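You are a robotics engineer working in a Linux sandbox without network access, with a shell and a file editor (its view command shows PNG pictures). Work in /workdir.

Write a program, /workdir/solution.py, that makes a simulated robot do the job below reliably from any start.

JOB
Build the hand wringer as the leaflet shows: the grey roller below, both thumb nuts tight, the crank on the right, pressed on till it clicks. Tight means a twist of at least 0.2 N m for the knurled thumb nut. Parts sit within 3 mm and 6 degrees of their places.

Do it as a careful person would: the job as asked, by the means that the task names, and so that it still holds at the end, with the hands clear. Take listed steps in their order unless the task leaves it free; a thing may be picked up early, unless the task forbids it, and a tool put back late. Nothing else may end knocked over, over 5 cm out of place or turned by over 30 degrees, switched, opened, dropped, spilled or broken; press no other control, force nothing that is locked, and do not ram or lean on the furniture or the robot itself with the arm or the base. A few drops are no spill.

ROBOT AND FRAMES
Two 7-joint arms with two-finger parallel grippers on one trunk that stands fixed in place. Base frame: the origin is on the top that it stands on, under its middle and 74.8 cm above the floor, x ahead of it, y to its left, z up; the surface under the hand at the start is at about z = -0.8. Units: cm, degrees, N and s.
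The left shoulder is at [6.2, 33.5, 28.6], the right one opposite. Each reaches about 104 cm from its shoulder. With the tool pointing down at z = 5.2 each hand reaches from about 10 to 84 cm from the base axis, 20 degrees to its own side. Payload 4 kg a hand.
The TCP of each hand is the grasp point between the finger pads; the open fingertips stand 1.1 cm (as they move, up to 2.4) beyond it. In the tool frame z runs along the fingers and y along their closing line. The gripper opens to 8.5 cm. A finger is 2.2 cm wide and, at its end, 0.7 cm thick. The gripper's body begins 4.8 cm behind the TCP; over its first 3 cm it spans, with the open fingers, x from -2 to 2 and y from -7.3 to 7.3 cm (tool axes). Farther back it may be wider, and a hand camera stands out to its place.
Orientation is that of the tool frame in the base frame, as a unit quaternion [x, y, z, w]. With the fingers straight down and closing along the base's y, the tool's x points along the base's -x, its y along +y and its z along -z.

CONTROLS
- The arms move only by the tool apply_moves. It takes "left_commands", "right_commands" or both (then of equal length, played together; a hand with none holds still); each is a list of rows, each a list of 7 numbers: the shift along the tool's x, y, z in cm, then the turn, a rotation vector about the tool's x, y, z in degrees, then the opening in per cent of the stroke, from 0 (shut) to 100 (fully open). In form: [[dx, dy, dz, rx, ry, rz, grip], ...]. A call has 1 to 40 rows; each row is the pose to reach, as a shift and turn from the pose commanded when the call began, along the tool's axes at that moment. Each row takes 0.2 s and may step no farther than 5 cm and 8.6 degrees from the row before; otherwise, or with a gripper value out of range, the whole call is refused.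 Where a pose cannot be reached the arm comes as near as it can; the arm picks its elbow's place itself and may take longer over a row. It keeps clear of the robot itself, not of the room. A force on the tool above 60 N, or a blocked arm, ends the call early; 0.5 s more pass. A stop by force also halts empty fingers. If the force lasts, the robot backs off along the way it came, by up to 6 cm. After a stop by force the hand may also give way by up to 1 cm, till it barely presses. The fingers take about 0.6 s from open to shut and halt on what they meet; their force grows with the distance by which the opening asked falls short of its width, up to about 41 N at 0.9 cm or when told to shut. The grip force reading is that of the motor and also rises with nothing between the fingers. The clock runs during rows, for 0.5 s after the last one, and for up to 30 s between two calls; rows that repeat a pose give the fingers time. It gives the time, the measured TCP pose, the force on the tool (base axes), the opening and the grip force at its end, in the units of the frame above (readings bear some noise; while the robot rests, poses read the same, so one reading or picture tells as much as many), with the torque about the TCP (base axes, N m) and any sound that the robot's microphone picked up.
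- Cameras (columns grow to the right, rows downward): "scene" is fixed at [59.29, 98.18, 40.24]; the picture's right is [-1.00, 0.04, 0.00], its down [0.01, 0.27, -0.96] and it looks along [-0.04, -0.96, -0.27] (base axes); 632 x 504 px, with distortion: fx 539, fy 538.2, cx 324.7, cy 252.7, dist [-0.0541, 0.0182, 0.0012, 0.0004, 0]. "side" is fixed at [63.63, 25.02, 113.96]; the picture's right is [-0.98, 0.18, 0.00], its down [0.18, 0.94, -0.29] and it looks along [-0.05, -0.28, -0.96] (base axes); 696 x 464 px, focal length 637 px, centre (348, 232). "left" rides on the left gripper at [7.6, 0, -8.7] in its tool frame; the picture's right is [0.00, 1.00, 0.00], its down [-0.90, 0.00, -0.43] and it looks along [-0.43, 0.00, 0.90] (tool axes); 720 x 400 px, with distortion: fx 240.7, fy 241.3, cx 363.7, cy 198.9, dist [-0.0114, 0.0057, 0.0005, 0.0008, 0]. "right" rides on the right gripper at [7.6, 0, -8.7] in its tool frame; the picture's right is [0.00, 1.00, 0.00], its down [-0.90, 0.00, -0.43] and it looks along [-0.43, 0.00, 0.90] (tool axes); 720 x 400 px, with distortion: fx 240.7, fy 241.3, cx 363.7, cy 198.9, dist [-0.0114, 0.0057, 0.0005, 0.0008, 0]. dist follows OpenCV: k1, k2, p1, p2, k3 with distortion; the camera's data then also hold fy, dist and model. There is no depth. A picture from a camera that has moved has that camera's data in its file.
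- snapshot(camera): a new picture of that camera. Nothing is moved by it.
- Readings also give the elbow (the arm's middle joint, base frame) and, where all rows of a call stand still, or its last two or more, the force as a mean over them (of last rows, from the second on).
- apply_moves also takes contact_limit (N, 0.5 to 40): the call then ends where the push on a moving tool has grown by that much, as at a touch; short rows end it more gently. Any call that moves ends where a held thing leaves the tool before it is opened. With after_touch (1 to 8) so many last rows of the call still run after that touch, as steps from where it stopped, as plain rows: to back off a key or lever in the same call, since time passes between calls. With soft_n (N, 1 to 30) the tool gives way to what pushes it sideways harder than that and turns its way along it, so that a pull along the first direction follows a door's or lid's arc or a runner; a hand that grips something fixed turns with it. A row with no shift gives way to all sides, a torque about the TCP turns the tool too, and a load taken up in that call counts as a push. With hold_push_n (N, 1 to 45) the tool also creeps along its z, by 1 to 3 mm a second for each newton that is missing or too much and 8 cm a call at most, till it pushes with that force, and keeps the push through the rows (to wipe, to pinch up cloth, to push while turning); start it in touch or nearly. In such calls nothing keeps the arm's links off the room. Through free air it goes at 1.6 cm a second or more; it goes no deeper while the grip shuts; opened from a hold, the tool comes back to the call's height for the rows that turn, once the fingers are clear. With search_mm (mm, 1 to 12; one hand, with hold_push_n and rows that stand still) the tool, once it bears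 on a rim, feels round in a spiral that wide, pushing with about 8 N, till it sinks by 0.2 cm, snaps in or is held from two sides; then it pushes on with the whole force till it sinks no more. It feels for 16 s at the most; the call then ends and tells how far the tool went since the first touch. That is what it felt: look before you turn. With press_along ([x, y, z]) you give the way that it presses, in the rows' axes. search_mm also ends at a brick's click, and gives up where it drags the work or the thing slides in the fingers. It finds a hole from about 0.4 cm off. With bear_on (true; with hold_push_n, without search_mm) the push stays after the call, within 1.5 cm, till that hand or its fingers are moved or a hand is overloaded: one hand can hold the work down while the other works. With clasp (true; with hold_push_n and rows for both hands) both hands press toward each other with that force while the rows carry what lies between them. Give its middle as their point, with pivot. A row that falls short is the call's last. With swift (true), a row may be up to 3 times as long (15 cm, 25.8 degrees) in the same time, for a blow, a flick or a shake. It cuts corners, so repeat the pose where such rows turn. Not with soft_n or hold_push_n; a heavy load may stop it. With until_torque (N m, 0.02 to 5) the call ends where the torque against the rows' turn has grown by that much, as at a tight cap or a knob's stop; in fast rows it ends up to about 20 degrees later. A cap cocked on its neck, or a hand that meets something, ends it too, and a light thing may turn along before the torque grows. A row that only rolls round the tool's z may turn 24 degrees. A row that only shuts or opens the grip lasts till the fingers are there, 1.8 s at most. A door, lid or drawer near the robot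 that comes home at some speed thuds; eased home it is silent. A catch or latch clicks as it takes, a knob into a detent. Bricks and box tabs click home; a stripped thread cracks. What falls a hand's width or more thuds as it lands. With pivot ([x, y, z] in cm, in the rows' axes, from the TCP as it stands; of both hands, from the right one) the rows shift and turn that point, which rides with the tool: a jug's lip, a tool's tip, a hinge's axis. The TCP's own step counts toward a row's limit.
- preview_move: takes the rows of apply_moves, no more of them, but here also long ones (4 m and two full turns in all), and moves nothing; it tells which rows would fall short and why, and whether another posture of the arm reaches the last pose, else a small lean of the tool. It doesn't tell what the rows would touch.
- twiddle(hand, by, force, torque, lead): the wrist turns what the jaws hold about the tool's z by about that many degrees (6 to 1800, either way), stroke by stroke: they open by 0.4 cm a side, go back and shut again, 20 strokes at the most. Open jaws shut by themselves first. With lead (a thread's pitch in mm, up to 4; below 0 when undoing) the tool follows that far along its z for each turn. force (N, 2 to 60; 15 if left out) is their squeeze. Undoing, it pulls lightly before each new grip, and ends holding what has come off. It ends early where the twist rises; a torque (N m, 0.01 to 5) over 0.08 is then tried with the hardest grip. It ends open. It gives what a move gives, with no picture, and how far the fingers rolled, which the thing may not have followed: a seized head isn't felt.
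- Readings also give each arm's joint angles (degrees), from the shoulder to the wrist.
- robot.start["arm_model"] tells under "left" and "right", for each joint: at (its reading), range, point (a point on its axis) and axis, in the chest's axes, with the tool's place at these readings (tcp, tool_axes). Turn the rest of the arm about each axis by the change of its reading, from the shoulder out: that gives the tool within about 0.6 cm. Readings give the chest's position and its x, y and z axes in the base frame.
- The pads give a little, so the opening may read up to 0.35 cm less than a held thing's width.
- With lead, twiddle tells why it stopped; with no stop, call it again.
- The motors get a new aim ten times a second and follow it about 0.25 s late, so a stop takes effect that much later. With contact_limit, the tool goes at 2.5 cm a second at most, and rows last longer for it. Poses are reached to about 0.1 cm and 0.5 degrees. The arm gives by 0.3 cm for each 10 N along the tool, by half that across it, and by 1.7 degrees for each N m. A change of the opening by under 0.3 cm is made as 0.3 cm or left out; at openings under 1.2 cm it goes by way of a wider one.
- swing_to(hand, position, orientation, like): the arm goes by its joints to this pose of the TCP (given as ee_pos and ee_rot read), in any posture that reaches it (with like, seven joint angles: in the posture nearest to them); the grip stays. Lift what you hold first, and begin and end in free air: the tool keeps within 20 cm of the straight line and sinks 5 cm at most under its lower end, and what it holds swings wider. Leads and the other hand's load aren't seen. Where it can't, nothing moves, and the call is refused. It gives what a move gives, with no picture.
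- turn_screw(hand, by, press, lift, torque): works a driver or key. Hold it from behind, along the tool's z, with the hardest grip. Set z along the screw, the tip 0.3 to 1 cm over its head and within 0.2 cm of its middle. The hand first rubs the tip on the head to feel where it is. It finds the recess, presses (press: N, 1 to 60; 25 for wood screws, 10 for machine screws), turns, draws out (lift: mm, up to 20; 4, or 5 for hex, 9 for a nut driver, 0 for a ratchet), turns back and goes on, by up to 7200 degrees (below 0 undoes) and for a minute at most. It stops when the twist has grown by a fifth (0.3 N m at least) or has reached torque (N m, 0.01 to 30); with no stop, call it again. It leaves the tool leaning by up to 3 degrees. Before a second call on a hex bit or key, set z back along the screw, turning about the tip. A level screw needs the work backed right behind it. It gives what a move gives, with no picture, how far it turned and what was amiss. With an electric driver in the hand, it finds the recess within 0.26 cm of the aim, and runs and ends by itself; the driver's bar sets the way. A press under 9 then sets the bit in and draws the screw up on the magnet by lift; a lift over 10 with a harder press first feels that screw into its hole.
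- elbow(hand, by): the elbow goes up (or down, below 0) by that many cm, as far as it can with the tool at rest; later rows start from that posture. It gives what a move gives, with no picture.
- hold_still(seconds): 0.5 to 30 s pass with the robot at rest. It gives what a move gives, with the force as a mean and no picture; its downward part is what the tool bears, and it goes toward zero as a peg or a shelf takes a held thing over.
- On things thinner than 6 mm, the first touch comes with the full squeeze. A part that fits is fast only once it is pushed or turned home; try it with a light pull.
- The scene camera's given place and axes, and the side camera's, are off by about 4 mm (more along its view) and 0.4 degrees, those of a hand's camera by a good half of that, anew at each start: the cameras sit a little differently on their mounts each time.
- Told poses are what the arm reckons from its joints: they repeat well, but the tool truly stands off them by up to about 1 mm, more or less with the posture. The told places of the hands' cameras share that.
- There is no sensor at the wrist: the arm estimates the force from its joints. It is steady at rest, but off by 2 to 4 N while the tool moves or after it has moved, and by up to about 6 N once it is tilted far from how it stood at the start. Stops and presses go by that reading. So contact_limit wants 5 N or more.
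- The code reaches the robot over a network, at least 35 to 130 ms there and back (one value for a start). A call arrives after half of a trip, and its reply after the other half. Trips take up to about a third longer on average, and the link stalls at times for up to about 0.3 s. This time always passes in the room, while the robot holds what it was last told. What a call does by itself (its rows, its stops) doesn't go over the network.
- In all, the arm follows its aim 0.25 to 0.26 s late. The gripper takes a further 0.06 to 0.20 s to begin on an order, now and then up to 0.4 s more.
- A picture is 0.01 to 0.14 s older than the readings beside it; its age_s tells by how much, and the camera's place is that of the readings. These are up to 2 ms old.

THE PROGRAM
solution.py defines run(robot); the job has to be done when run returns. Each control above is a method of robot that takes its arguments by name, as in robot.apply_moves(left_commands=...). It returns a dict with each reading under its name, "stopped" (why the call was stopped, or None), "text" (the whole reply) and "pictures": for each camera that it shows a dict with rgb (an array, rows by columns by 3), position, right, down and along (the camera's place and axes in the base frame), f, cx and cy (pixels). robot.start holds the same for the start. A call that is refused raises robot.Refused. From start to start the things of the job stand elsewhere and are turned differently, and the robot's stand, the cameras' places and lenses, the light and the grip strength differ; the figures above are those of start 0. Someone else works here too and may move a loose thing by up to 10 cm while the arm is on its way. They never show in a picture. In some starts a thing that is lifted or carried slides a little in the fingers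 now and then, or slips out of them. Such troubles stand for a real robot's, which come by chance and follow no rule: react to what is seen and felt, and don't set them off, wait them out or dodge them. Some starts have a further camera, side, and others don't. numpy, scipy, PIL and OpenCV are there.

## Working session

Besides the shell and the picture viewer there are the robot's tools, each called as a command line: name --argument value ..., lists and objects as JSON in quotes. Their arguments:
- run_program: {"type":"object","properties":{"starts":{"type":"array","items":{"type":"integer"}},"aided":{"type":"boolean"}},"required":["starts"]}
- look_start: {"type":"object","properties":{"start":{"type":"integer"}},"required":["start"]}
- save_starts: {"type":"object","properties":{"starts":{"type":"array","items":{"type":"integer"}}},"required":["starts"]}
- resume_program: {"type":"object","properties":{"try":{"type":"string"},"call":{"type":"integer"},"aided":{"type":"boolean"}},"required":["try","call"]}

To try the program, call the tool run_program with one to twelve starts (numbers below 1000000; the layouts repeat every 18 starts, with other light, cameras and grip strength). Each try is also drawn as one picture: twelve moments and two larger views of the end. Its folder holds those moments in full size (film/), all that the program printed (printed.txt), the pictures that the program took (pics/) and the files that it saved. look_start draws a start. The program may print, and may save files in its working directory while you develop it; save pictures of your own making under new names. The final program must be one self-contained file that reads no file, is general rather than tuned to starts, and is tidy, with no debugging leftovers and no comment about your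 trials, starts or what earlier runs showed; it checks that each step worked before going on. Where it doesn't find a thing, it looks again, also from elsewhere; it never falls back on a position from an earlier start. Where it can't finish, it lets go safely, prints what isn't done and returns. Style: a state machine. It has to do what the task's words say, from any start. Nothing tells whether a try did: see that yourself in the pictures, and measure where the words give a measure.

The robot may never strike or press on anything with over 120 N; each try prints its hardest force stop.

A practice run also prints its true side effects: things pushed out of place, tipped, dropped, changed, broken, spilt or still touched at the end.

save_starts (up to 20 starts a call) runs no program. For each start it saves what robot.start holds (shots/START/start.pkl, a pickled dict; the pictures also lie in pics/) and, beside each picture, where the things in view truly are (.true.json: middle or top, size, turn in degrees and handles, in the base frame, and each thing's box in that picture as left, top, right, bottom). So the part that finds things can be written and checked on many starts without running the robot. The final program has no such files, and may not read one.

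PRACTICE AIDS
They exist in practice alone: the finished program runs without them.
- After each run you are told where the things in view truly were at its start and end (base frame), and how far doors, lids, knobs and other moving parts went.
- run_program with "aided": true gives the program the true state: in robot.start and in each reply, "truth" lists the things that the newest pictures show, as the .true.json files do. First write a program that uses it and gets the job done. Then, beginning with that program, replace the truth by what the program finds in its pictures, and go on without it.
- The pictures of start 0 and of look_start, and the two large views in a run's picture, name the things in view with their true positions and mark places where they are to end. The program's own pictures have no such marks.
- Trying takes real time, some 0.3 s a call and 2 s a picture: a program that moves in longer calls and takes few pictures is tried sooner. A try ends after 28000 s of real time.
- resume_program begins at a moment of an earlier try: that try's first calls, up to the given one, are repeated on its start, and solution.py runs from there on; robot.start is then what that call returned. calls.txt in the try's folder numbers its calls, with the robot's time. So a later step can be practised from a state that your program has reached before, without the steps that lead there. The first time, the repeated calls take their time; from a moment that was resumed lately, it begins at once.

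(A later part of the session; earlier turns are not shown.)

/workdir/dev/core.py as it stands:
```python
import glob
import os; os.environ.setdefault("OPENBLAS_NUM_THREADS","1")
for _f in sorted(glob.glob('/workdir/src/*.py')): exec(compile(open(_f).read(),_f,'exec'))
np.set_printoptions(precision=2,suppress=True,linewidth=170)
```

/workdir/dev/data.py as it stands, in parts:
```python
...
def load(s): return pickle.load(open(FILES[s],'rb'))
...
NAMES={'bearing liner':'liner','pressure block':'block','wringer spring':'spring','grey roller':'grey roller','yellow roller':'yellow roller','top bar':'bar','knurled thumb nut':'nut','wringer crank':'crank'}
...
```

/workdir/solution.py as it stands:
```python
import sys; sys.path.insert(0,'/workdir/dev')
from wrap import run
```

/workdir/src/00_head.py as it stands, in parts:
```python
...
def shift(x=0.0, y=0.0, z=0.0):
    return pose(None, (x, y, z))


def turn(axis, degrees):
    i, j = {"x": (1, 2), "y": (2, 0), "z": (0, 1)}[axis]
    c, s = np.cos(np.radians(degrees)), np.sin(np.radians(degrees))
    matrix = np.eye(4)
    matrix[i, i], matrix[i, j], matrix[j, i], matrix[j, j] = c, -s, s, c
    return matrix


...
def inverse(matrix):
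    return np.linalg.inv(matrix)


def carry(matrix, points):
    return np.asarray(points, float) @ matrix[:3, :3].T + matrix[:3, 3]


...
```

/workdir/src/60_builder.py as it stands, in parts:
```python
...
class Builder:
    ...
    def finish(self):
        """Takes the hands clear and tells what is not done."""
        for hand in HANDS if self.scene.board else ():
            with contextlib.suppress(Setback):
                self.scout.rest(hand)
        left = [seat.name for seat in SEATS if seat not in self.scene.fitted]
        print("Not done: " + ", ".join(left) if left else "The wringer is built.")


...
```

```bash
cd /workdir; python3 dev/sum.py 49 | sed 's/fell short[^]]*/short/g; s/The wringer is built/OK/' | cut -c5-700; cd dev; cat > t.py <<'E'
from data import *
import collections
R=collections.defaultdict(list);n={v:k for k,v in NAMES.items()}
for d in sorted(glob.glob('/workdir/runs/04[2-5]_*')):
    fs=sorted(glob.glob(d+'/ov/*.pkl'))
    for f in fs[::-1][:25]:
        T=pickle.load(open(f,'rb'))[4];F=[t for t in T if t['name']=='wringer frame']
        if F and sum(t['name']=='wringer spring' for t in T)==2: break
    else: continue
    F=shift(*F[0]['centre'])@turn('z',F[0]['yaw'])@shift(z=-7.8)
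    for s in SEATS[:-1]:
        c=[carry(inverse(F),t['centre'])-carry(shift(*s.position),SHAPES[s.kind].middle) for t in T if t['name']==n[s.kind]]
        if c: R[s.name].append(min(c,key=np.linalg.norm))
for k,r in R.items(): r=np.array(r);r=r[np.linalg.norm(r,axis=1)<2];print(k,len(r),r.mean(0).round(2),r.std(0).round(2),np.sort(np.linalg.norm(r[:,:2],axis=1))[-4:].round(2))
print(T[0])
E
python3 t.py
```

```text
start222 L6 t=1007 cpu=113 |lLin(park) |lLin insp@32 |lLin |rLin(park) |rLin |gRol |yRol |lpBlo |rpBlo |lSpr feel@151 insp@156 |rSpr |tBar |ltNut feel@199 |rtNut(park) |rtNut feel@292 |Cra <snap@377> insp@382 |Cra swx3 insp@399 |Cra insp@411 |Cra insp@423 |Cra [OK.]
start226 L10 t=880 cpu=87 |lLin |rLin(park) |rLin |gRol |yRol |lpBlo feel@103 |rpBlo(park) |rpBlo |lSpr |rSpr |tBar |ltNut feel@184 |rtNut feel@266 |Cra feel@349 <snap@356> insp@362 |Cra [there is no clear way for the left arm] reco@367 |Cra [OK.]
start227 L11 t=927 cpu=109 |lLin |rLin(park)x2 |rLin insp@71 |gRol |yRol |lpBlo |rpBlo(park) |rpBlo feel@141 |lSpr |rSpr |tBar |ltNut feel@198 |rtNut(park) |rtNut feel@290 |Cra <snap@377> insp@383 |Cra insp@396 |Cra [OK.]
start228 L12 t=974 cpu=98 |lLin |rLin(park) [the fingers did not close on it as expected] reco@40 insp@42 |rLin(park)x2 |rLin |gRol |yRol |lpBlo |rpBlo |lSpr |rSpr insp@164 |tBar |ltNut feel@193 |rtNut feel@276 |Cra sw <snap@368> insp@375 |Cra insp@389 |Cra [OK.]
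start230 L14 t=1162 cpu=199 insp@18 insp@23 |lLin insp@41 |rLin(park) |rLin |gRol |yRol |lpBlo |rpBlo |lSpr |rSpr(park) |rSpr <thud@160> [the left arm short] reco@160 insp@162 |rSpr <thud@172> [the left arm short] reco@172 insp@174 |rSpr [it slipped out of the fingers] reco@187 insp@190 |rSpr(park)x2 insp@221 |rSpr feel@237 |tBar |ltNut feel@268 |rtNut(park) |rtNut feel@360 |Cra <snap@446> insp@451 |Cra insp@464 |Cra [OK.]
start231 L15 t=926 cpu=112 insp@18 insp@23 insp@27 |lLin insp@44 |rLin insp@67 |gRol |yRol |lpBlo |rpBlo feel@126 |lSpr |rSpr |tBar feel@171 |ltNut feel@187 |rtNut feel@268 |Cra [no hand can back the frame up] reco@346 repl@347 |Cra <snap@369> insp@374 |Cra swx3 [OK.]
start232 L16 t=920 cpu=90 |lLin |rLin |gRol |yRol |lpBlo |rpBlo |lSpr |rSpr |tBar |ltNut <thud@153> [the right arm short] reco@153 insp@155 |ltNut feel@171 |rtNut(park)x2 repl@260 <thud@261> [the right arm short] reco@261 insp@263 |rtNut feel@278 |Cra feel@361 <snap@366> insp@371 |Cra swx3 [OK.]
start233 L17 t=904 cpu=60 |lLin |rLin [it slipped out of the fingers] reco@41 insp@43 |rLin |gRol |yRol |lpBlo |rpBlo |lSpr [it slipped out of the fingers] reco@124 insp@126 |lSpr |rSpr |tBar |ltNut feel@182 |rtNut <thud@258> [the left arm short] reco@258 insp@260 |rtNut feel@275 |Cra <snap@362> insp@368 |Cra insp@381 |Cra [OK.]
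left liner 21 [-0.04  0.01 -0.02] [0.04 0.07 0.04] [0.11 0.12 0.12 0.15]
right liner 21 [-0.02 -0.03 -0.02] [0.04 0.06 0.04] [0.1  0.13 0.15 0.17]
grey roller 21 [-0.06 -0.05 -0.01] [0.06 0.05 0.05] [0.14 0.14 0.14 0.14]
yellow roller 21 [-0.1   0.01 -0.03] [0.07 0.04 0.05] [0.16 0.17 0.17 0.23]
left pressure block 21 [-0.04 -0.02 -0.07] [0.05 0.07 0.05] [0.12 0.13 0.15 0.17]
right pressure block 21 [-0.03 -0.01 -0.07] [0.05 0.06 0.05] [0.13 0.14 0.15 0.16]
left spring 21 [-0.04 -0.13  0.02] [0.05 0.1  0.  ] [0.22 0.27 0.3  0.31]
right spring 21 [-0.05 -0.04  0.02] [0.05 0.11 0.02] [0.19 0.19 0.21 0.24]
top bar 21 [-0.02 -0.03 -0.05] [0.07 0.05 0.03] [0.1  0.14 0.14 0.2 ]
left thumb nut 21 [-0.   -0.01  0.03] [0.04 0.08 0.05] [0.12 0.14 0.14 0.14]
right thumb nut 21 [ 0.   -0.    0.03] [0.03 0.06 0.05] [0.09 0.11 0.12 0.12]
{'name': 'bearing liner', 'centre': [54.4, 1.6, 6.4], 'size': [2.3, 3.4, 8.2], 'yaw': 83.0, 'tilt': 0, 'foot_top_z': [2.3, 10.5]}
```

```bash
cd /workdir; ls; ls runs | tail -12; cat dev/build.sh; wc -l src/*.py
```

```text
dev
pics
runs
shots
solution.py
src
start0
tab.py
v
048_start222
048_start223
048_start224
048_start225
049_start222
049_start226
049_start227
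049_start228
049_start230
049_start231
049_start232
049_start233
#!/bin/sh
cd /workdir && cat src/*.py > solution.py && python3 -c "import ast;ast.parse(open('solution.py').read())" && wc -l solution.py
    93 src/00_head.py
   164 src/10_kin.py
   114 src/20_shapes.py
    95 src/25_parts.py
   149 src/30_view.py
   202 src/35_fit.py
   145 src/38_search.py
   148 src/40_scene.py
   199 src/50_arms.py
   240 src/55_plan.py
    94 src/58_scout.py
   575 src/60_builder.py
  2218 total
```

```bash
cd /workdir; sh dev/build.sh; cp solution.py dev/build_ctx9_a.py; cat src/60_builder.py
```

```text
2218 solution.py


# ---------------------------------------------------------------- the state machine

class Builder:
    """Each state is a method that does one step, checks it and returns the next state."""

    PATIENCE = 16
    TOUCH = 8.0
    STIFFNESS = 20.0

    def __init__(self, robot):
        self.arms = Arms(robot)
        self.scene = Scene([self.arms.kinematics[hand].shoulder for hand in HANDS])
        self.planner = Planner(self.scene, self.arms)
        self.scout = Scout(self.scene, self.arms, self.planner)
        self.first_views = [self.arms.view(camera, robot.start["pictures"][camera]) for camera in (*HANDS, "scene")]
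        self.seat = SEATS[0]
        self.transfer = self.in_hand = self.sought = self.wound_back = None
        self.setbacks = self.attempts = self.surveys = 0
        self.backed = self.clicked = self.tight = False

    def run(self):
        state = self.find_frame
        while state:
            try:
                state = state()
            except Setback as setback:
                print(f"{self.seat.name}: {setback}")
                self.setbacks += 1
                state = self.recover if self.setbacks < self.PATIENCE else self.give_up

    # ---- finding things

    def find_frame(self):
        if self.scene.find_frame(self.first_views):
            return self.first_survey
        self.setbacks += 3
        return self.look_elsewhere if self.setbacks < self.PATIENCE else self.give_up

    def look_elsewhere(self):
        self.first_views = []
        for hand, side in zip(HANDS, (1, -1)):
            x, y, yaw = self.arms.random.uniform((38, 18, -70), (55, 30, 70))
            obstacles = Obstacles(self.scene.fixed, [(np.eye(4), (200, 200, 27))], self.arms.body(other(hand)))
            self.arms.travel(hand, shift(x, side * y, 34) @ turn("z", yaw) @ DOWN, [obstacles], hand_spheres(FULL_OPENING))
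        self.first_views = [self.arms.view(camera) for camera in (*HANDS, "scene")]
        return self.find_frame

    def first_survey(self):
        """Looks over the board, and tunes the cameras' colours and mounts to what is known of it."""
        views = self.scout.survey()
        every = views + self.first_views
        for camera in (*HANDS, "scene"):
            self.arms.gains[camera] = 128 / self.scene.board_colour([view for view in every if view.camera == camera])
        for view in every:
            view.balance(self.arms.gains[view.camera])
        calibrate([self.scene.frame, self.scene.board], [v for v in every if v.camera in HANDS], self.arms.corrections)
        self.scene.find_fixtures(every)
        self.scene.find_parts(views, thorough=False)
        self.surveys += 1
        return self.choose

    def survey(self):
        views = self.scout.survey()
        if not (self.scene.follow_frame(views) or self.scene.find_frame(views)):
            raise Setback("the frame is not to be seen")
        self.scene.loose = []
        self.scene.find_parts(views)
        self.surveys += 1
        if not (any(thing.kind == self.seat.kind for thing in self.scene.loose) or self._found_at_seat()):
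            self.scene.phantoms, self.setbacks = [], self.setbacks + 2
            raise Setback("it is not to be seen")
        return self.choose

    def inspect(self):
        """Looks closely where a part was last believed to be: first at that place, then round it."""
        thing, scene = self.sought, self.scene
        self.scout.shun(thing)
        x, y, z = carry(inverse(scene.frame.pose), thing.middle)
        if abs(x) < 16 and abs(y) < 6 and z > 2.5 and thing.kind == self.seat.kind and self._found_at_seat():
            self.sought = None
            return self.choose
        centre, views = carry(scene.frame.pose, (x, y, 1.5)), []
        for radius in (5, 14):
            views += self.scout.inspect(centre, radius)
            known = list(scene.loose)
            scene.find_parts(views, centre, radius + thing.shape.radius)
            for found in [found for found in scene.loose if found not in known]:
                again = found.kind == thing.kind and np.linalg.norm(found.middle - thing.middle) < 0.4
                if found.score < FOUND and not again:
                    scene.loose.remove(found)
                found.score = max(found.score, SURE)
            if any(found.kind == thing.kind and found not in known for found in scene.loose):
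                break
        else:
            scene.phantoms.append(thing)
        self.sought = None
        return self.choose

    def _found_at_seat(self):
        views = self.scout.inspect(carry(self.scene.frame.pose, (self.seat.position[0], 0, 11)), 5)
        self.scene.follow_frame(views)
        thing = self.scene.find_at_seat(self.seat, views)
        if thing.score < FOUND:
            return False
        thing.score = SURE
        if self._is_home(thing):
            self._done(thing)
        else:
            self.scene.loose.append(thing)
        return True

    def _is_home(self, thing):
        """Whether a part that is seen at its seat needs nothing more; a picture cannot tell that of a nut."""
        if thing.kind == "crank":
            hangs = abs(self._crank_angle(thing.pose)) < min(2 + self.setbacks, 5)
            return self.clicked and hangs and thing.score > LIKELY and self._on_its_way(thing.pose)
        return thing.kind != "nut" and self.scene.is_seated(self.seat, thing)

    def next_step(self):
        if len(self.scene.fitted) == len(SEATS):
            return self.finish
        self.seat, self.setbacks = SEATS[len(self.scene.fitted)], 0
        return self.choose

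    def choose(self):
        """Plans how to go on with the leaflet's present step, once every part has been seen well enough."""
        scene, self.scout.shunned = self.scene, Obstacles()
        if self.seat in scene.fitted:
            return self.check_slot if self.seat.kind == "liner" else self.next_step
        if self.setbacks >= self.PATIENCE:
            return self.give_up
        doubtful = [thing for thing in scene.loose if thing.score < SURE]
        if doubtful:
            return self._lose(doubtful[0])
        parts = [thing for thing in scene.loose if thing.kind == self.seat.kind]
        if not parts or (scene.missing() and self.surveys < 2):
            return self.survey
        parts = [thing for thing in parts if self._on_its_way(thing.pose)] or parts
        self.clicked = self.clicked and self._on_its_way(parts[0].pose)
        if self.clicked:
            self.transfer = self.planner.turning(parts[0], -self._crank_angle(parts[0].pose))
        else:
            self.transfer = self.planner.plan_any(parts, self.seat)
        self.setbacks += 0.5
        return self.drag if np.isinf(self.transfer.cost) else self.approach

    def drag(self):
        """No grasp fits the part where it lies: draws it out into the open under the fingertips."""
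        self._lose(self.transfer.thing)
        hand, first, last = self.planner.dragging(self.transfer.thing)
        self.transfer = self.transfer._replace(hand=hand)
        self.scout.rest(other(hand))
        self.scout.go(hand, shift(z=2) @ first, 0, then=[first, last])
        self.arms.move(hand, shift(z=-0.5) @ first, step=0.15, contact_limit=5)
        self.arms.move(hand, last @ inverse(first) @ self.arms.tool(hand), step=0.3, contact_limit=2 * self.TOUCH)
        self._shift_hand(hand, 2 * UP)
        raise Setback("it lay where no hand could take it")

    def _lose(self, thing):
        self.scene.loose = [known for known in self.scene.loose if known is not thing]
        self.sought, self.in_hand = thing, None
        return self.inspect

    def _on_its_way(self, place):
        out, aside, askew = self.scene.misfit(self.seat, place)
        return -0.5 < out < entry_distance(self.seat) - 0.1 and aside < 0.4 and askew < 14

    # ---- picking up

    def approach(self):
        """Goes to stand off the part and looks whether, and just where, it still lies."""
        _, hand, thing, grasp, start, goal, _ = self.transfer
        tool = start @ grasp.tool
        onward = self.scene.frame.pose @ goal @ grasp.tool if self.clicked else shift(z=3) @ tool
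        self.scout.rest(other(hand))
        self.scout.go(hand, tool @ shift(z=-Planner.STAND_OFF), self._widest_opening(tool), then=[tool, onward])
        steps = np.linspace(-1, 1, 15)
        seen = search(thing.kind, [self.arms.view(hand)], self.scene.things(thing), [start], lattice(steps, steps, (0,)),
                      (0.5, 0.5, 0.05, 2, 2, 10), slack=2)
        if seen.score < LIKELY:
            return self._lose(thing)
        distance, angle = apart(seen.pose, start)
        thing.pose = seen.pose
        return self.grip if distance < 0.45 and angle < 8 else self.choose

    def _widest_opening(self, tool):
        around = Obstacles(self.scene.things(self.transfer.thing), self.scene.ground())
        openings = self.transfer.grasp.pinch.width + np.arange(2.0, FINGER_PLAY - 0.1, -0.3)
        gaps = [around.tool_clearance([tool, tool @ shift(z=-2)], hand_spheres(opening), 0.4).min() for opening in openings]
        return openings[np.argmax(gaps)]

    def grip(self):
        _, hand, thing, grasp, _, _, fitting = self.transfer
        tool = thing.pose @ grasp.tool
        way_in = line(self.arms.tool(hand), [tool @ shift(z=-4.5), tool @ shift(z=-1)])
        self.arms.play(hand, way_in + line(way_in[-1], [tool], 0.25), contact_limit=self.TOUCH)
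        x, y, z = (inverse(self.arms.tool(hand)) @ tool)[:3, 3]
        if np.linalg.norm([x, y, z]) < 0.35:
            self.arms.set_fingers(hand, 0)
        self._lose(thing)
        if not self._holding():
            self.planner.failures.append((hand, tool))
            raise Setback("the fingers did not close on it as expected")
        self.in_hand, self.sought, self.attempts = shift(x, 0, z) @ inverse(grasp.tool), None, 0
        if self.clicked:
            return self.turn_down
        if not (fitting and self._on_its_way(thing.pose)):
            return self.lift
        goals = [place @ twin for place in seated_poses(self.seat) for twin in twins(thing.kind)]
        nearest = min(goals, key=lambda goal: apart(self.scene.frame.pose @ goal, thing.pose)[1])
        self.transfer = self.transfer._replace(goal=nearest)
        return self.back_up if thing.kind == "crank" else self.insert

    def _holding(self):
        hand, pinch = self.transfer.hand, self.transfer.grasp.pinch
        return self.arms.asked[hand] == 0 and abs(self.arms.opening(hand) - pinch.width) < (0.35 if pinch.fitting else 0.6)

    def _held(self):
        """The held part where it is now."""
        if not self._holding():
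            raise Setback("it slipped out of the fingers")
        self.transfer.thing.pose = self.arms.tool(self.transfer.hand) @ self.in_hand
        return self.transfer.thing

    def lift(self):
        self._draw_clear()
        return self.carry_over

    def _draw_clear(self):
        """Takes the held part straight out of the frame, or off the board."""
        hand, part = self.transfer.hand, self._held()
        x, y, z = carry(inverse(self.scene.frame.pose) @ part.pose, part.shape.corners).T
        out, aside, _ = self.scene.misfit(self.seat, part.pose)
        if aside < 1 and part.kind == "crank":
            self._shift_hand(hand, max(hover_distance(self.seat) - out, 0) * self._way_out())
        else:
            in_frame = ((np.abs(x) < 11.5) & (np.abs(y) < 3)).any()
            self._shift_hand(hand, max((STUD_TOP + 1.5 if in_frame else 6) - z.min(), 0) * UP)

    def _way_out(self):
        return self.scene.frame.pose[:3, :3] @ way_out(self.seat)

    def _shift_hand(self, hand, offset, **options):
        """Moves straight by the offset, or by as much of it as the arm reaches."""
        tool = self.arms.tool(hand)
        for share in (1, 0.75, 0.5, 0.25):
            tools = line(tool, [shift(*(min(share, 0.2) * offset)) @ tool, shift(*(share * offset)) @ tool], 2.0)
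            if self.arms.kinematics[hand].follow(self.arms.joints(hand), tools) is not None:
                break
        return self.arms.play(hand, tools, **options)

    # ---- carrying

    def _tool_at(self, out):
        """The tool pose that holds the part so far out of its goal."""
        if not self.transfer.fitting:
            return shift(z=out) @ self.transfer.goal @ inverse(self.in_hand)
        return shift(*(out * self._way_out())) @ self.scene.frame.pose @ self.transfer.goal @ inverse(self.in_hand)

    def _measure(self):
        """Fits the held part and the frame in one picture, so that the camera's own errors cancel."""
        hand, kind, (grasp, pinch) = self.transfer.hand, self._held().kind, self.transfer.grasp
        views, others = [self.arms.view(hand)], self.scene.things()
        axes = self.arms.tool(hand) @ shift(z=fingertip(pinch.width) - pinch.overlap)
        near, far = np.linspace(-0.2, 0.2, 9), np.linspace(-1.2, 1.2, 25)
        seen = search(kind, views, others, [self.arms.tool(hand) @ inverse(grasp)],
                      lattice(near, near / 2, (0,)) @ axes[:3, :3].T, (0.08, 0.05, 0.06, 0.5, 1.5, 0.5), axes, slack=1)
        slid = search(kind, views, others, axes @ lying("y", *range(-24, 25, 4)) @ inverse(axes) @ seen.pose,
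                      lattice(far, (0,), far) @ axes[:3, :3].T, (0.3, 0.03, 0.3, 0.5, 5, 0.5), axes)
        change = np.linalg.norm(slid.middle - seen.middle) + apart(slid.pose, seen.pose)[1] / 25
        if slid.score > seen.score + (0.1 if kind == "spring" else 0.04) * (1 + change):
            seen = slid
        self.in_hand = inverse(self.arms.tool(hand)) @ seen.pose
        if self.transfer.fitting and not self.scene.follow_frame(views, [seen]):
            self.scene.find_frame(views + [self.arms.view(camera) for camera in (other(hand), "scene")])
            raise Setback("the frame is not where it stood")

    def _has_slid(self):
        distance, angle = apart(inverse(self.in_hand), self.transfer.grasp.tool)
        return distance > 0.35 or angle > 6

    def carry_over(self):
        hand, fitting = self.transfer.hand, self.transfer.fitting
        self.scout.go(hand, self._tool_at(hover_distance(self.seat) if fitting else 3),
                      load=self._held().shape.spheres(self.in_hand), then=[self._tool_at(0)])
        self._measure()
        if self._has_slid():
            return self.replan
        if not fitting:
            return self.set_down
        return self.back_up if self.seat.kind == "crank" else self.align

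    def replan(self):
        """Plans anew for the part as it now sits in the fingers."""
        self.transfer = self.transfer._replace(grasp=self.transfer.grasp._replace(tool=inverse(self.in_hand)))
        transfer = self.planner.plan(self._held(), self.seat, self.transfer)
        if np.isinf(transfer.cost):
            return self.lay_down
        self.transfer, self.attempts = transfer, 0
        return self.carry_over

    def lay_down(self):
        """Lays the part on the board as well as it can be, held as it is."""
        hand, load = self.transfer.hand, self._held().shape.spheres(self.in_hand)
        tool = self.planner.laying(hand, load)
        self.scout.go(hand, shift(z=2) @ tool, load=load, then=[tool])
        self.transfer.thing.pose = tool @ self.in_hand
        self._free_hand()
        return self._lose(self.transfer.thing)

    def set_down(self):
        hand = self.transfer.hand
        way_down = line(self.arms.tool(hand), [self._tool_at(2), self._tool_at(0.5)])
        self.arms.play(hand, way_down + line(way_down[-1], [self._tool_at(-0.3)], 0.1), contact_limit=5)
        part = self._held()
        self._let_go(hand)
        steps = np.linspace(-0.6, 0.6, 9)
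        seen = search(part.kind, [self.arms.view(hand)], self.scene.things(), [self.transfer.goal], lattice(steps, steps, (0,)))
        if seen.score < FOUND:
            return self._lose(part)
        seen.score = SURE
        self.scene.loose.append(seen)
        return self.choose

    def _let_go(self, hand):
        self.in_hand = None
        self.arms.set_fingers(hand, self.arms.opening(hand) + FINGER_PLAY)
        self._shift_hand(hand, -Planner.STAND_OFF * self.arms.tool(hand)[:3, 2])

    # ---- putting in place

    def align(self):
        hand, entry = self.transfer.hand, entry_distance(self.seat)
        if self.seat.kind == "nut":
            self.arms.call("elbow", hand=hand, by=20)
        if self.arms.move(hand, self._tool_at(hover_distance(self.seat) - 1), self._tool_at(entry + 0.5),
                          contact_limit=self.TOUCH):
            raise Setback("it touched something over its seat")
        self._measure()
        return self.insert

    def insert(self):
        """Slides the part in, slowly where it enters and where it lands, until it is felt to bear on its seat."""
        hand, kind, entry = self.transfer.hand, self.seat.kind, entry_distance(self.seat)
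        outs = np.r_[np.arange(entry + 0.5, entry - 0.6, -0.15), np.arange(entry - 0.7, 0.6, -0.5)]
        outs = np.r_[outs[outs > 0.5], np.arange(0.4, -0.55, -0.1)]
        way_in = line(self.arms.tool(hand), [self._tool_at(out) for out in outs[outs < max(self._out(), 0) + 0.1]])
        self.arms.play(hand, way_in, contact_limit=self.TOUCH)
        if kind == "crank":
            return self.press if self._out() < 0.5 else self.feel
        if kind != "nut" and (self._out() < 0.7 or (self._out() < 2 and self._is_home(self._seen_at_seat()))):
            return self.release
        return self.feel

    def _seen_at_seat(self):
        return self.scene.find_at_seat(self.seat, [self.arms.view(self.transfer.hand)])

    def feel(self):
        """The part bears on something short of its seat: feels round for the way in; else lifts it and looks again."""
        hand, tool, out, nut = self.transfer.hand, self.arms.tool(self.transfer.hand), self._out(), self.seat.kind == "nut"
        self.arms.play(hand, [tool], hold_push_n=self.TOUCH, search_mm=2 if nut else 4,
                       press_along=(-self._way_out() @ tool[:3, :3]).tolist())
        if nut and self._out() < THREAD_RUN + 0.25:
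            return self.ease
        sunk = not nut and self._out() < out - 0.15
        self.attempts += not sunk
        if self.attempts > 2:
            self._give_up_grasp()
            raise Setback(f"it jams {out:.1f} cm short of its seat")
        if sunk or (not nut and "two sides" in self.arms.reading["text"]):
            tool, aimed = self.arms.tool(hand), self._tool_at(self._out())
            self.in_hand = shift(*((aimed - tool)[:3, 3] @ tool[:3, :3])) @ self.in_hand
            return self.insert
        self._shift_hand(hand, (entry_distance(self.seat) + 0.5 - self._out()) * self._way_out())
        self._measure()
        return self.insert

    def _give_up_grasp(self):
        """Has the part put down and taken in another way before it is tried again."""
        grasp = self.transfer.grasp
        self.planner.failures.append((self.transfer.hand, self._tool_at(0)))
        self.transfer = self.transfer._replace(grasp=grasp._replace(pinch=grasp.pinch._replace(fitting=False)))

    def _out(self):
        return self.scene.misfit(self.seat, self._held().pose)[0]

    def release(self):
        hand, part = self.transfer.hand, self._held()
        self._let_go(hand)
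        seen = self._seen_at_seat()
        return self._done(seen) if self._is_home(seen) else self._lose(part)

    def _done(self, thing):
        place = inverse(self.scene.frame.pose) @ thing.pose
        self.scene.fitted[self.seat] = min(seated_poses(self.seat), key=lambda seated: apart(seated, place)[1])
        self.sought = None
        return self.choose

    def check_slot(self):
        """Looks at the broad side of a fitted liner, since no other shows clearly that its slot is open at the top."""
        scene, liner = self.scene, Thing("liner", self.scene.frame.pose @ self.scene.fitted[self.seat])
        views = self.scout.inspect(liner.middle + 3 * UP, 5, along=liner.pose[:3, 0])
        turned = end_for_end(liner, views, [scene.frame])
        if turned.score < liner.score:
            return self.next_step
        del scene.fitted[self.seat]
        turned.score = SURE
        scene.loose.append(turned)
        raise Setback("it is upside down")

    # ---- the thumb nuts

    def ease(self):
        """Takes the strain off the nut on its stud before it is turned."""
        hand = self.transfer.hand
        for _ in range(3):
            self._shift_hand(hand, (self.arms.force(hand) - 3 * UP) / (2.5 * self.STIFFNESS))
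        self._lose(self._held())
        wrist = self.arms.kinematics[hand].signs[6] * self.arms.joints(hand)[6]
        self.wound_back = self.arms.tool(hand) @ turn("z", -np.clip(wrist + STROKE / 2, 0, STROKE - 30))
        self.attempts, self.tight = 0, False
        return self.spin

    def spin(self):
        """Gives the nut a quick stroke about its own axis, pressing lightly so that the thread takes."""
        hand, width = self.transfer.hand, self.transfer.grasp.pinch.width
        tool = self.arms.tool(hand)
        x, y, _ = carry(inverse(tool), self.transfer.thing.middle)
        rolls = np.linspace(0, STROKE - self._rolled(), 9)
        forth = [tool @ shift(x, y, min(roll / 200, 0.2)) @ turn("z", roll) @ shift(-x, -y) for roll in rolls]
        stopped = self.arms.play(hand, [*forth, forth[-1], *[shift(z=0.2) @ forth[-1]] * 2], [width - 0.2] * 11 + [width + 1.2])
        if stopped:
            raise Setback(f"turning it stopped: {stopped}")
        return self.centre

    def tighten(self):
        """Gives the nut a slow stroke; if the wrist feels more than the twist asked for, nips it up with the hardest grip."""
        self.tight = self._twist(STROKE, 1.25 * TIGHT, 20)
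        if self.tight:
            self.tight = self._twist(30, 1.9 * TIGHT, 60) or self._twist(30, 1.25 * TIGHT, 20)
        return self.centre

    def _twist(self, degrees, torque, force):
        """Returns whether the twist reached the torque."""
        hand = self.transfer.hand
        stopped = self.arms.call("twiddle", hand=hand, by=degrees, torque=torque, force=force, lead=10 * THREAD_PITCH)
        self.arms.asked[hand] = self.arms.opening(hand)
        if stopped and "torque asked" not in stopped:
            raise Setback(f"turning it stopped: {stopped}")
        return bool(stopped)

    def centre(self):
        """Rolls the open hand round the nut, looks at it from both sides, and sets the hand true for the next stroke."""
        hand, pinch = self.transfer.hand, self.transfer.grasp.pinch
        views, tool = [self.arms.view(hand)], self.arms.tool(hand)
        roll = STROKE * (self.tight and self._rolled() < STROKE / 2) - self._rolled()
        self.arms.play(hand, line(tool, tool @ lying("z", roll / 2, roll, roll), swivel=20))
        views.append(self.arms.view(hand))
        self.scene.follow_frame(views)
        nut = self.scene.find_at_seat(self.seat, views)
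        out, aside, askew = self.scene.misfit(self.seat, nut.pose)
        self.attempts += 1
        if nut.score < GLIMPSED or aside > 0.3 or askew > 12:
            raise Setback("it is not on its stud")
        if self.tight:
            if not self.scene.is_seated(self.seat, nut):
                raise Setback("it binds before it is down")
            self._shift_hand(hand, 4 * UP)
            return self._done(nut)
        if self.attempts > 2 * THREAD_RUN / THREAD_PITCH * 360 / STROKE:
            raise Setback("it does not get tight")
        self.transfer.thing.pose = nut.pose
        self._shift_hand(hand, nut.middle + (fingertip(pinch.width) - 0.2) * UP - self.arms.tool(hand)[:3, 3])
        return self.spin if out > 0.2 else self.tighten

    def _rolled(self):
        """How far the hand is through its stroke."""
        cosine, sine = (inverse(self.wound_back) @ self.arms.tool(self.transfer.hand))[:2, 0]
        return (np.degrees(np.arctan2(sine, cosine)) + 90) % 360 - 90

    # ---- the crank

    def back_up(self):
        """Sets the other hand against the far end of the shaft, since the frame stands loose."""
        hand, away = other(self.transfer.hand), -self._way_out()
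        cost, tool = self.planner.backstop(hand, self.arms.body(self.transfer.hand))
        if np.isinf(cost):
            self._give_up_grasp()
            raise Setback("no hand can back the frame up")
        self.scout.go(hand, shift(*(Planner.BACK_OFF * away)) @ tool, 0, then=[tool])
        self.backed = True
        self.arms.move(hand, shift(*away) @ tool, tool, step=0.5, contact_limit=self.TOUCH)
        return self.insert if self._on_its_way(self._held().pose) else self.align

    def _back_away(self):
        if self.backed:
            self.backed = False
            self._shift_hand(other(self.transfer.hand), -Planner.BACK_OFF * self._way_out())

    def press(self):
        """Presses ever harder between the two hands until the crank is heard to click, then eases off."""
        self.clicked = any(self._squeeze(push) for push in (8, 14, 19, 24, 28, 32, 36, 40, 43, 45))
        for _ in range(4):
            if self.arms.force(self.transfer.hand) @ self._way_out() > 6:
                self._squeeze(3)
        self._back_away()
        if not self.clicked:
            raise Setback("it did not click")
        return self.release

    def _squeeze(self, push):
        """Moves both hands along the shaft toward that push; returns whether a click was heard."""
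        inward = {self.transfer.hand: -self._way_out(), other(self.transfer.hand): self._way_out()}
        self.arms.nudge_both({hand: way * min((push + self.arms.force(hand) @ way) / self.STIFFNESS, 0.5)
                              for hand, way in inward.items()})
        return any(sound in str(self.arms.reading.get("heard")) for sound in ("snap", "click"))

    def turn_down(self):
        """Turns the crank by its hub toward hanging down, as the leaflet shows it."""
        hand, crank, frame = self.transfer.hand, self._held(), self.scene.frame.pose
        angle = np.degrees(rotation_vector(inverse(crank.pose) @ frame @ self.transfer.goal)[0])
        hub, sways = pose(frame[:3, :3], crank.pose[:3, 3]), np.linspace(0, angle, int(abs(angle) / 4) + 2)
        self.arms.play(hand, hub @ lying("x", *sways, angle) @ inverse(hub) @ self.arms.tool(hand))
        return self.release

    def _crank_angle(self, place):
        return np.degrees(rotation_vector(inverse(self.scene.frame.pose) @ place)[0])

    # ---- trouble and the end

    def recover(self):
        """Gets the hands clear after a setback; goes on with the part if it is still held, else looks for it."""
        self._back_away()
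        if self.in_hand is not None and self._holding():
            self._draw_clear()
            return self.replan
        if self.in_hand is not None:
            self.transfer.thing.pose = self.arms.tool(self.transfer.hand) @ self.in_hand
            self._lose(self.transfer.thing)
        if self.transfer and self.sought is self.transfer.thing:
            self._free_hand()
        return self.inspect if self.sought else self.choose if self.surveys else self.first_survey

    def _free_hand(self):
        """Lowers whatever is between the fingers until it bears on something, and lets go."""
        hand = self.transfer.hand
        if self.arms.asked[hand] == 0 and self.arms.opening(hand) > 0.2:
            self._shift_hand(hand, -self.arms.tool(hand)[2, 3] * UP, contact_limit=5)
        self._let_go(hand)

    def give_up(self):
        """Puts down what is still held."""
        with contextlib.suppress(Setback):
            self._back_away()
            if self.in_hand is not None:
                self._draw_clear()
                self.lay_down()
        with contextlib.suppress(Setback):
            if self.transfer:
                self._free_hand()
        return self.finish

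    def finish(self):
        """Takes the hands clear and tells what is not done."""
        for hand in HANDS if self.scene.board else ():
            with contextlib.suppress(Setback):
                self.scout.rest(hand)
        left = [seat.name for seat in SEATS if seat not in self.scene.fitted]
        print("Not done: " + ", ".join(left) if left else "The wringer is built.")


def run(robot):
    Builder(robot).run()
```

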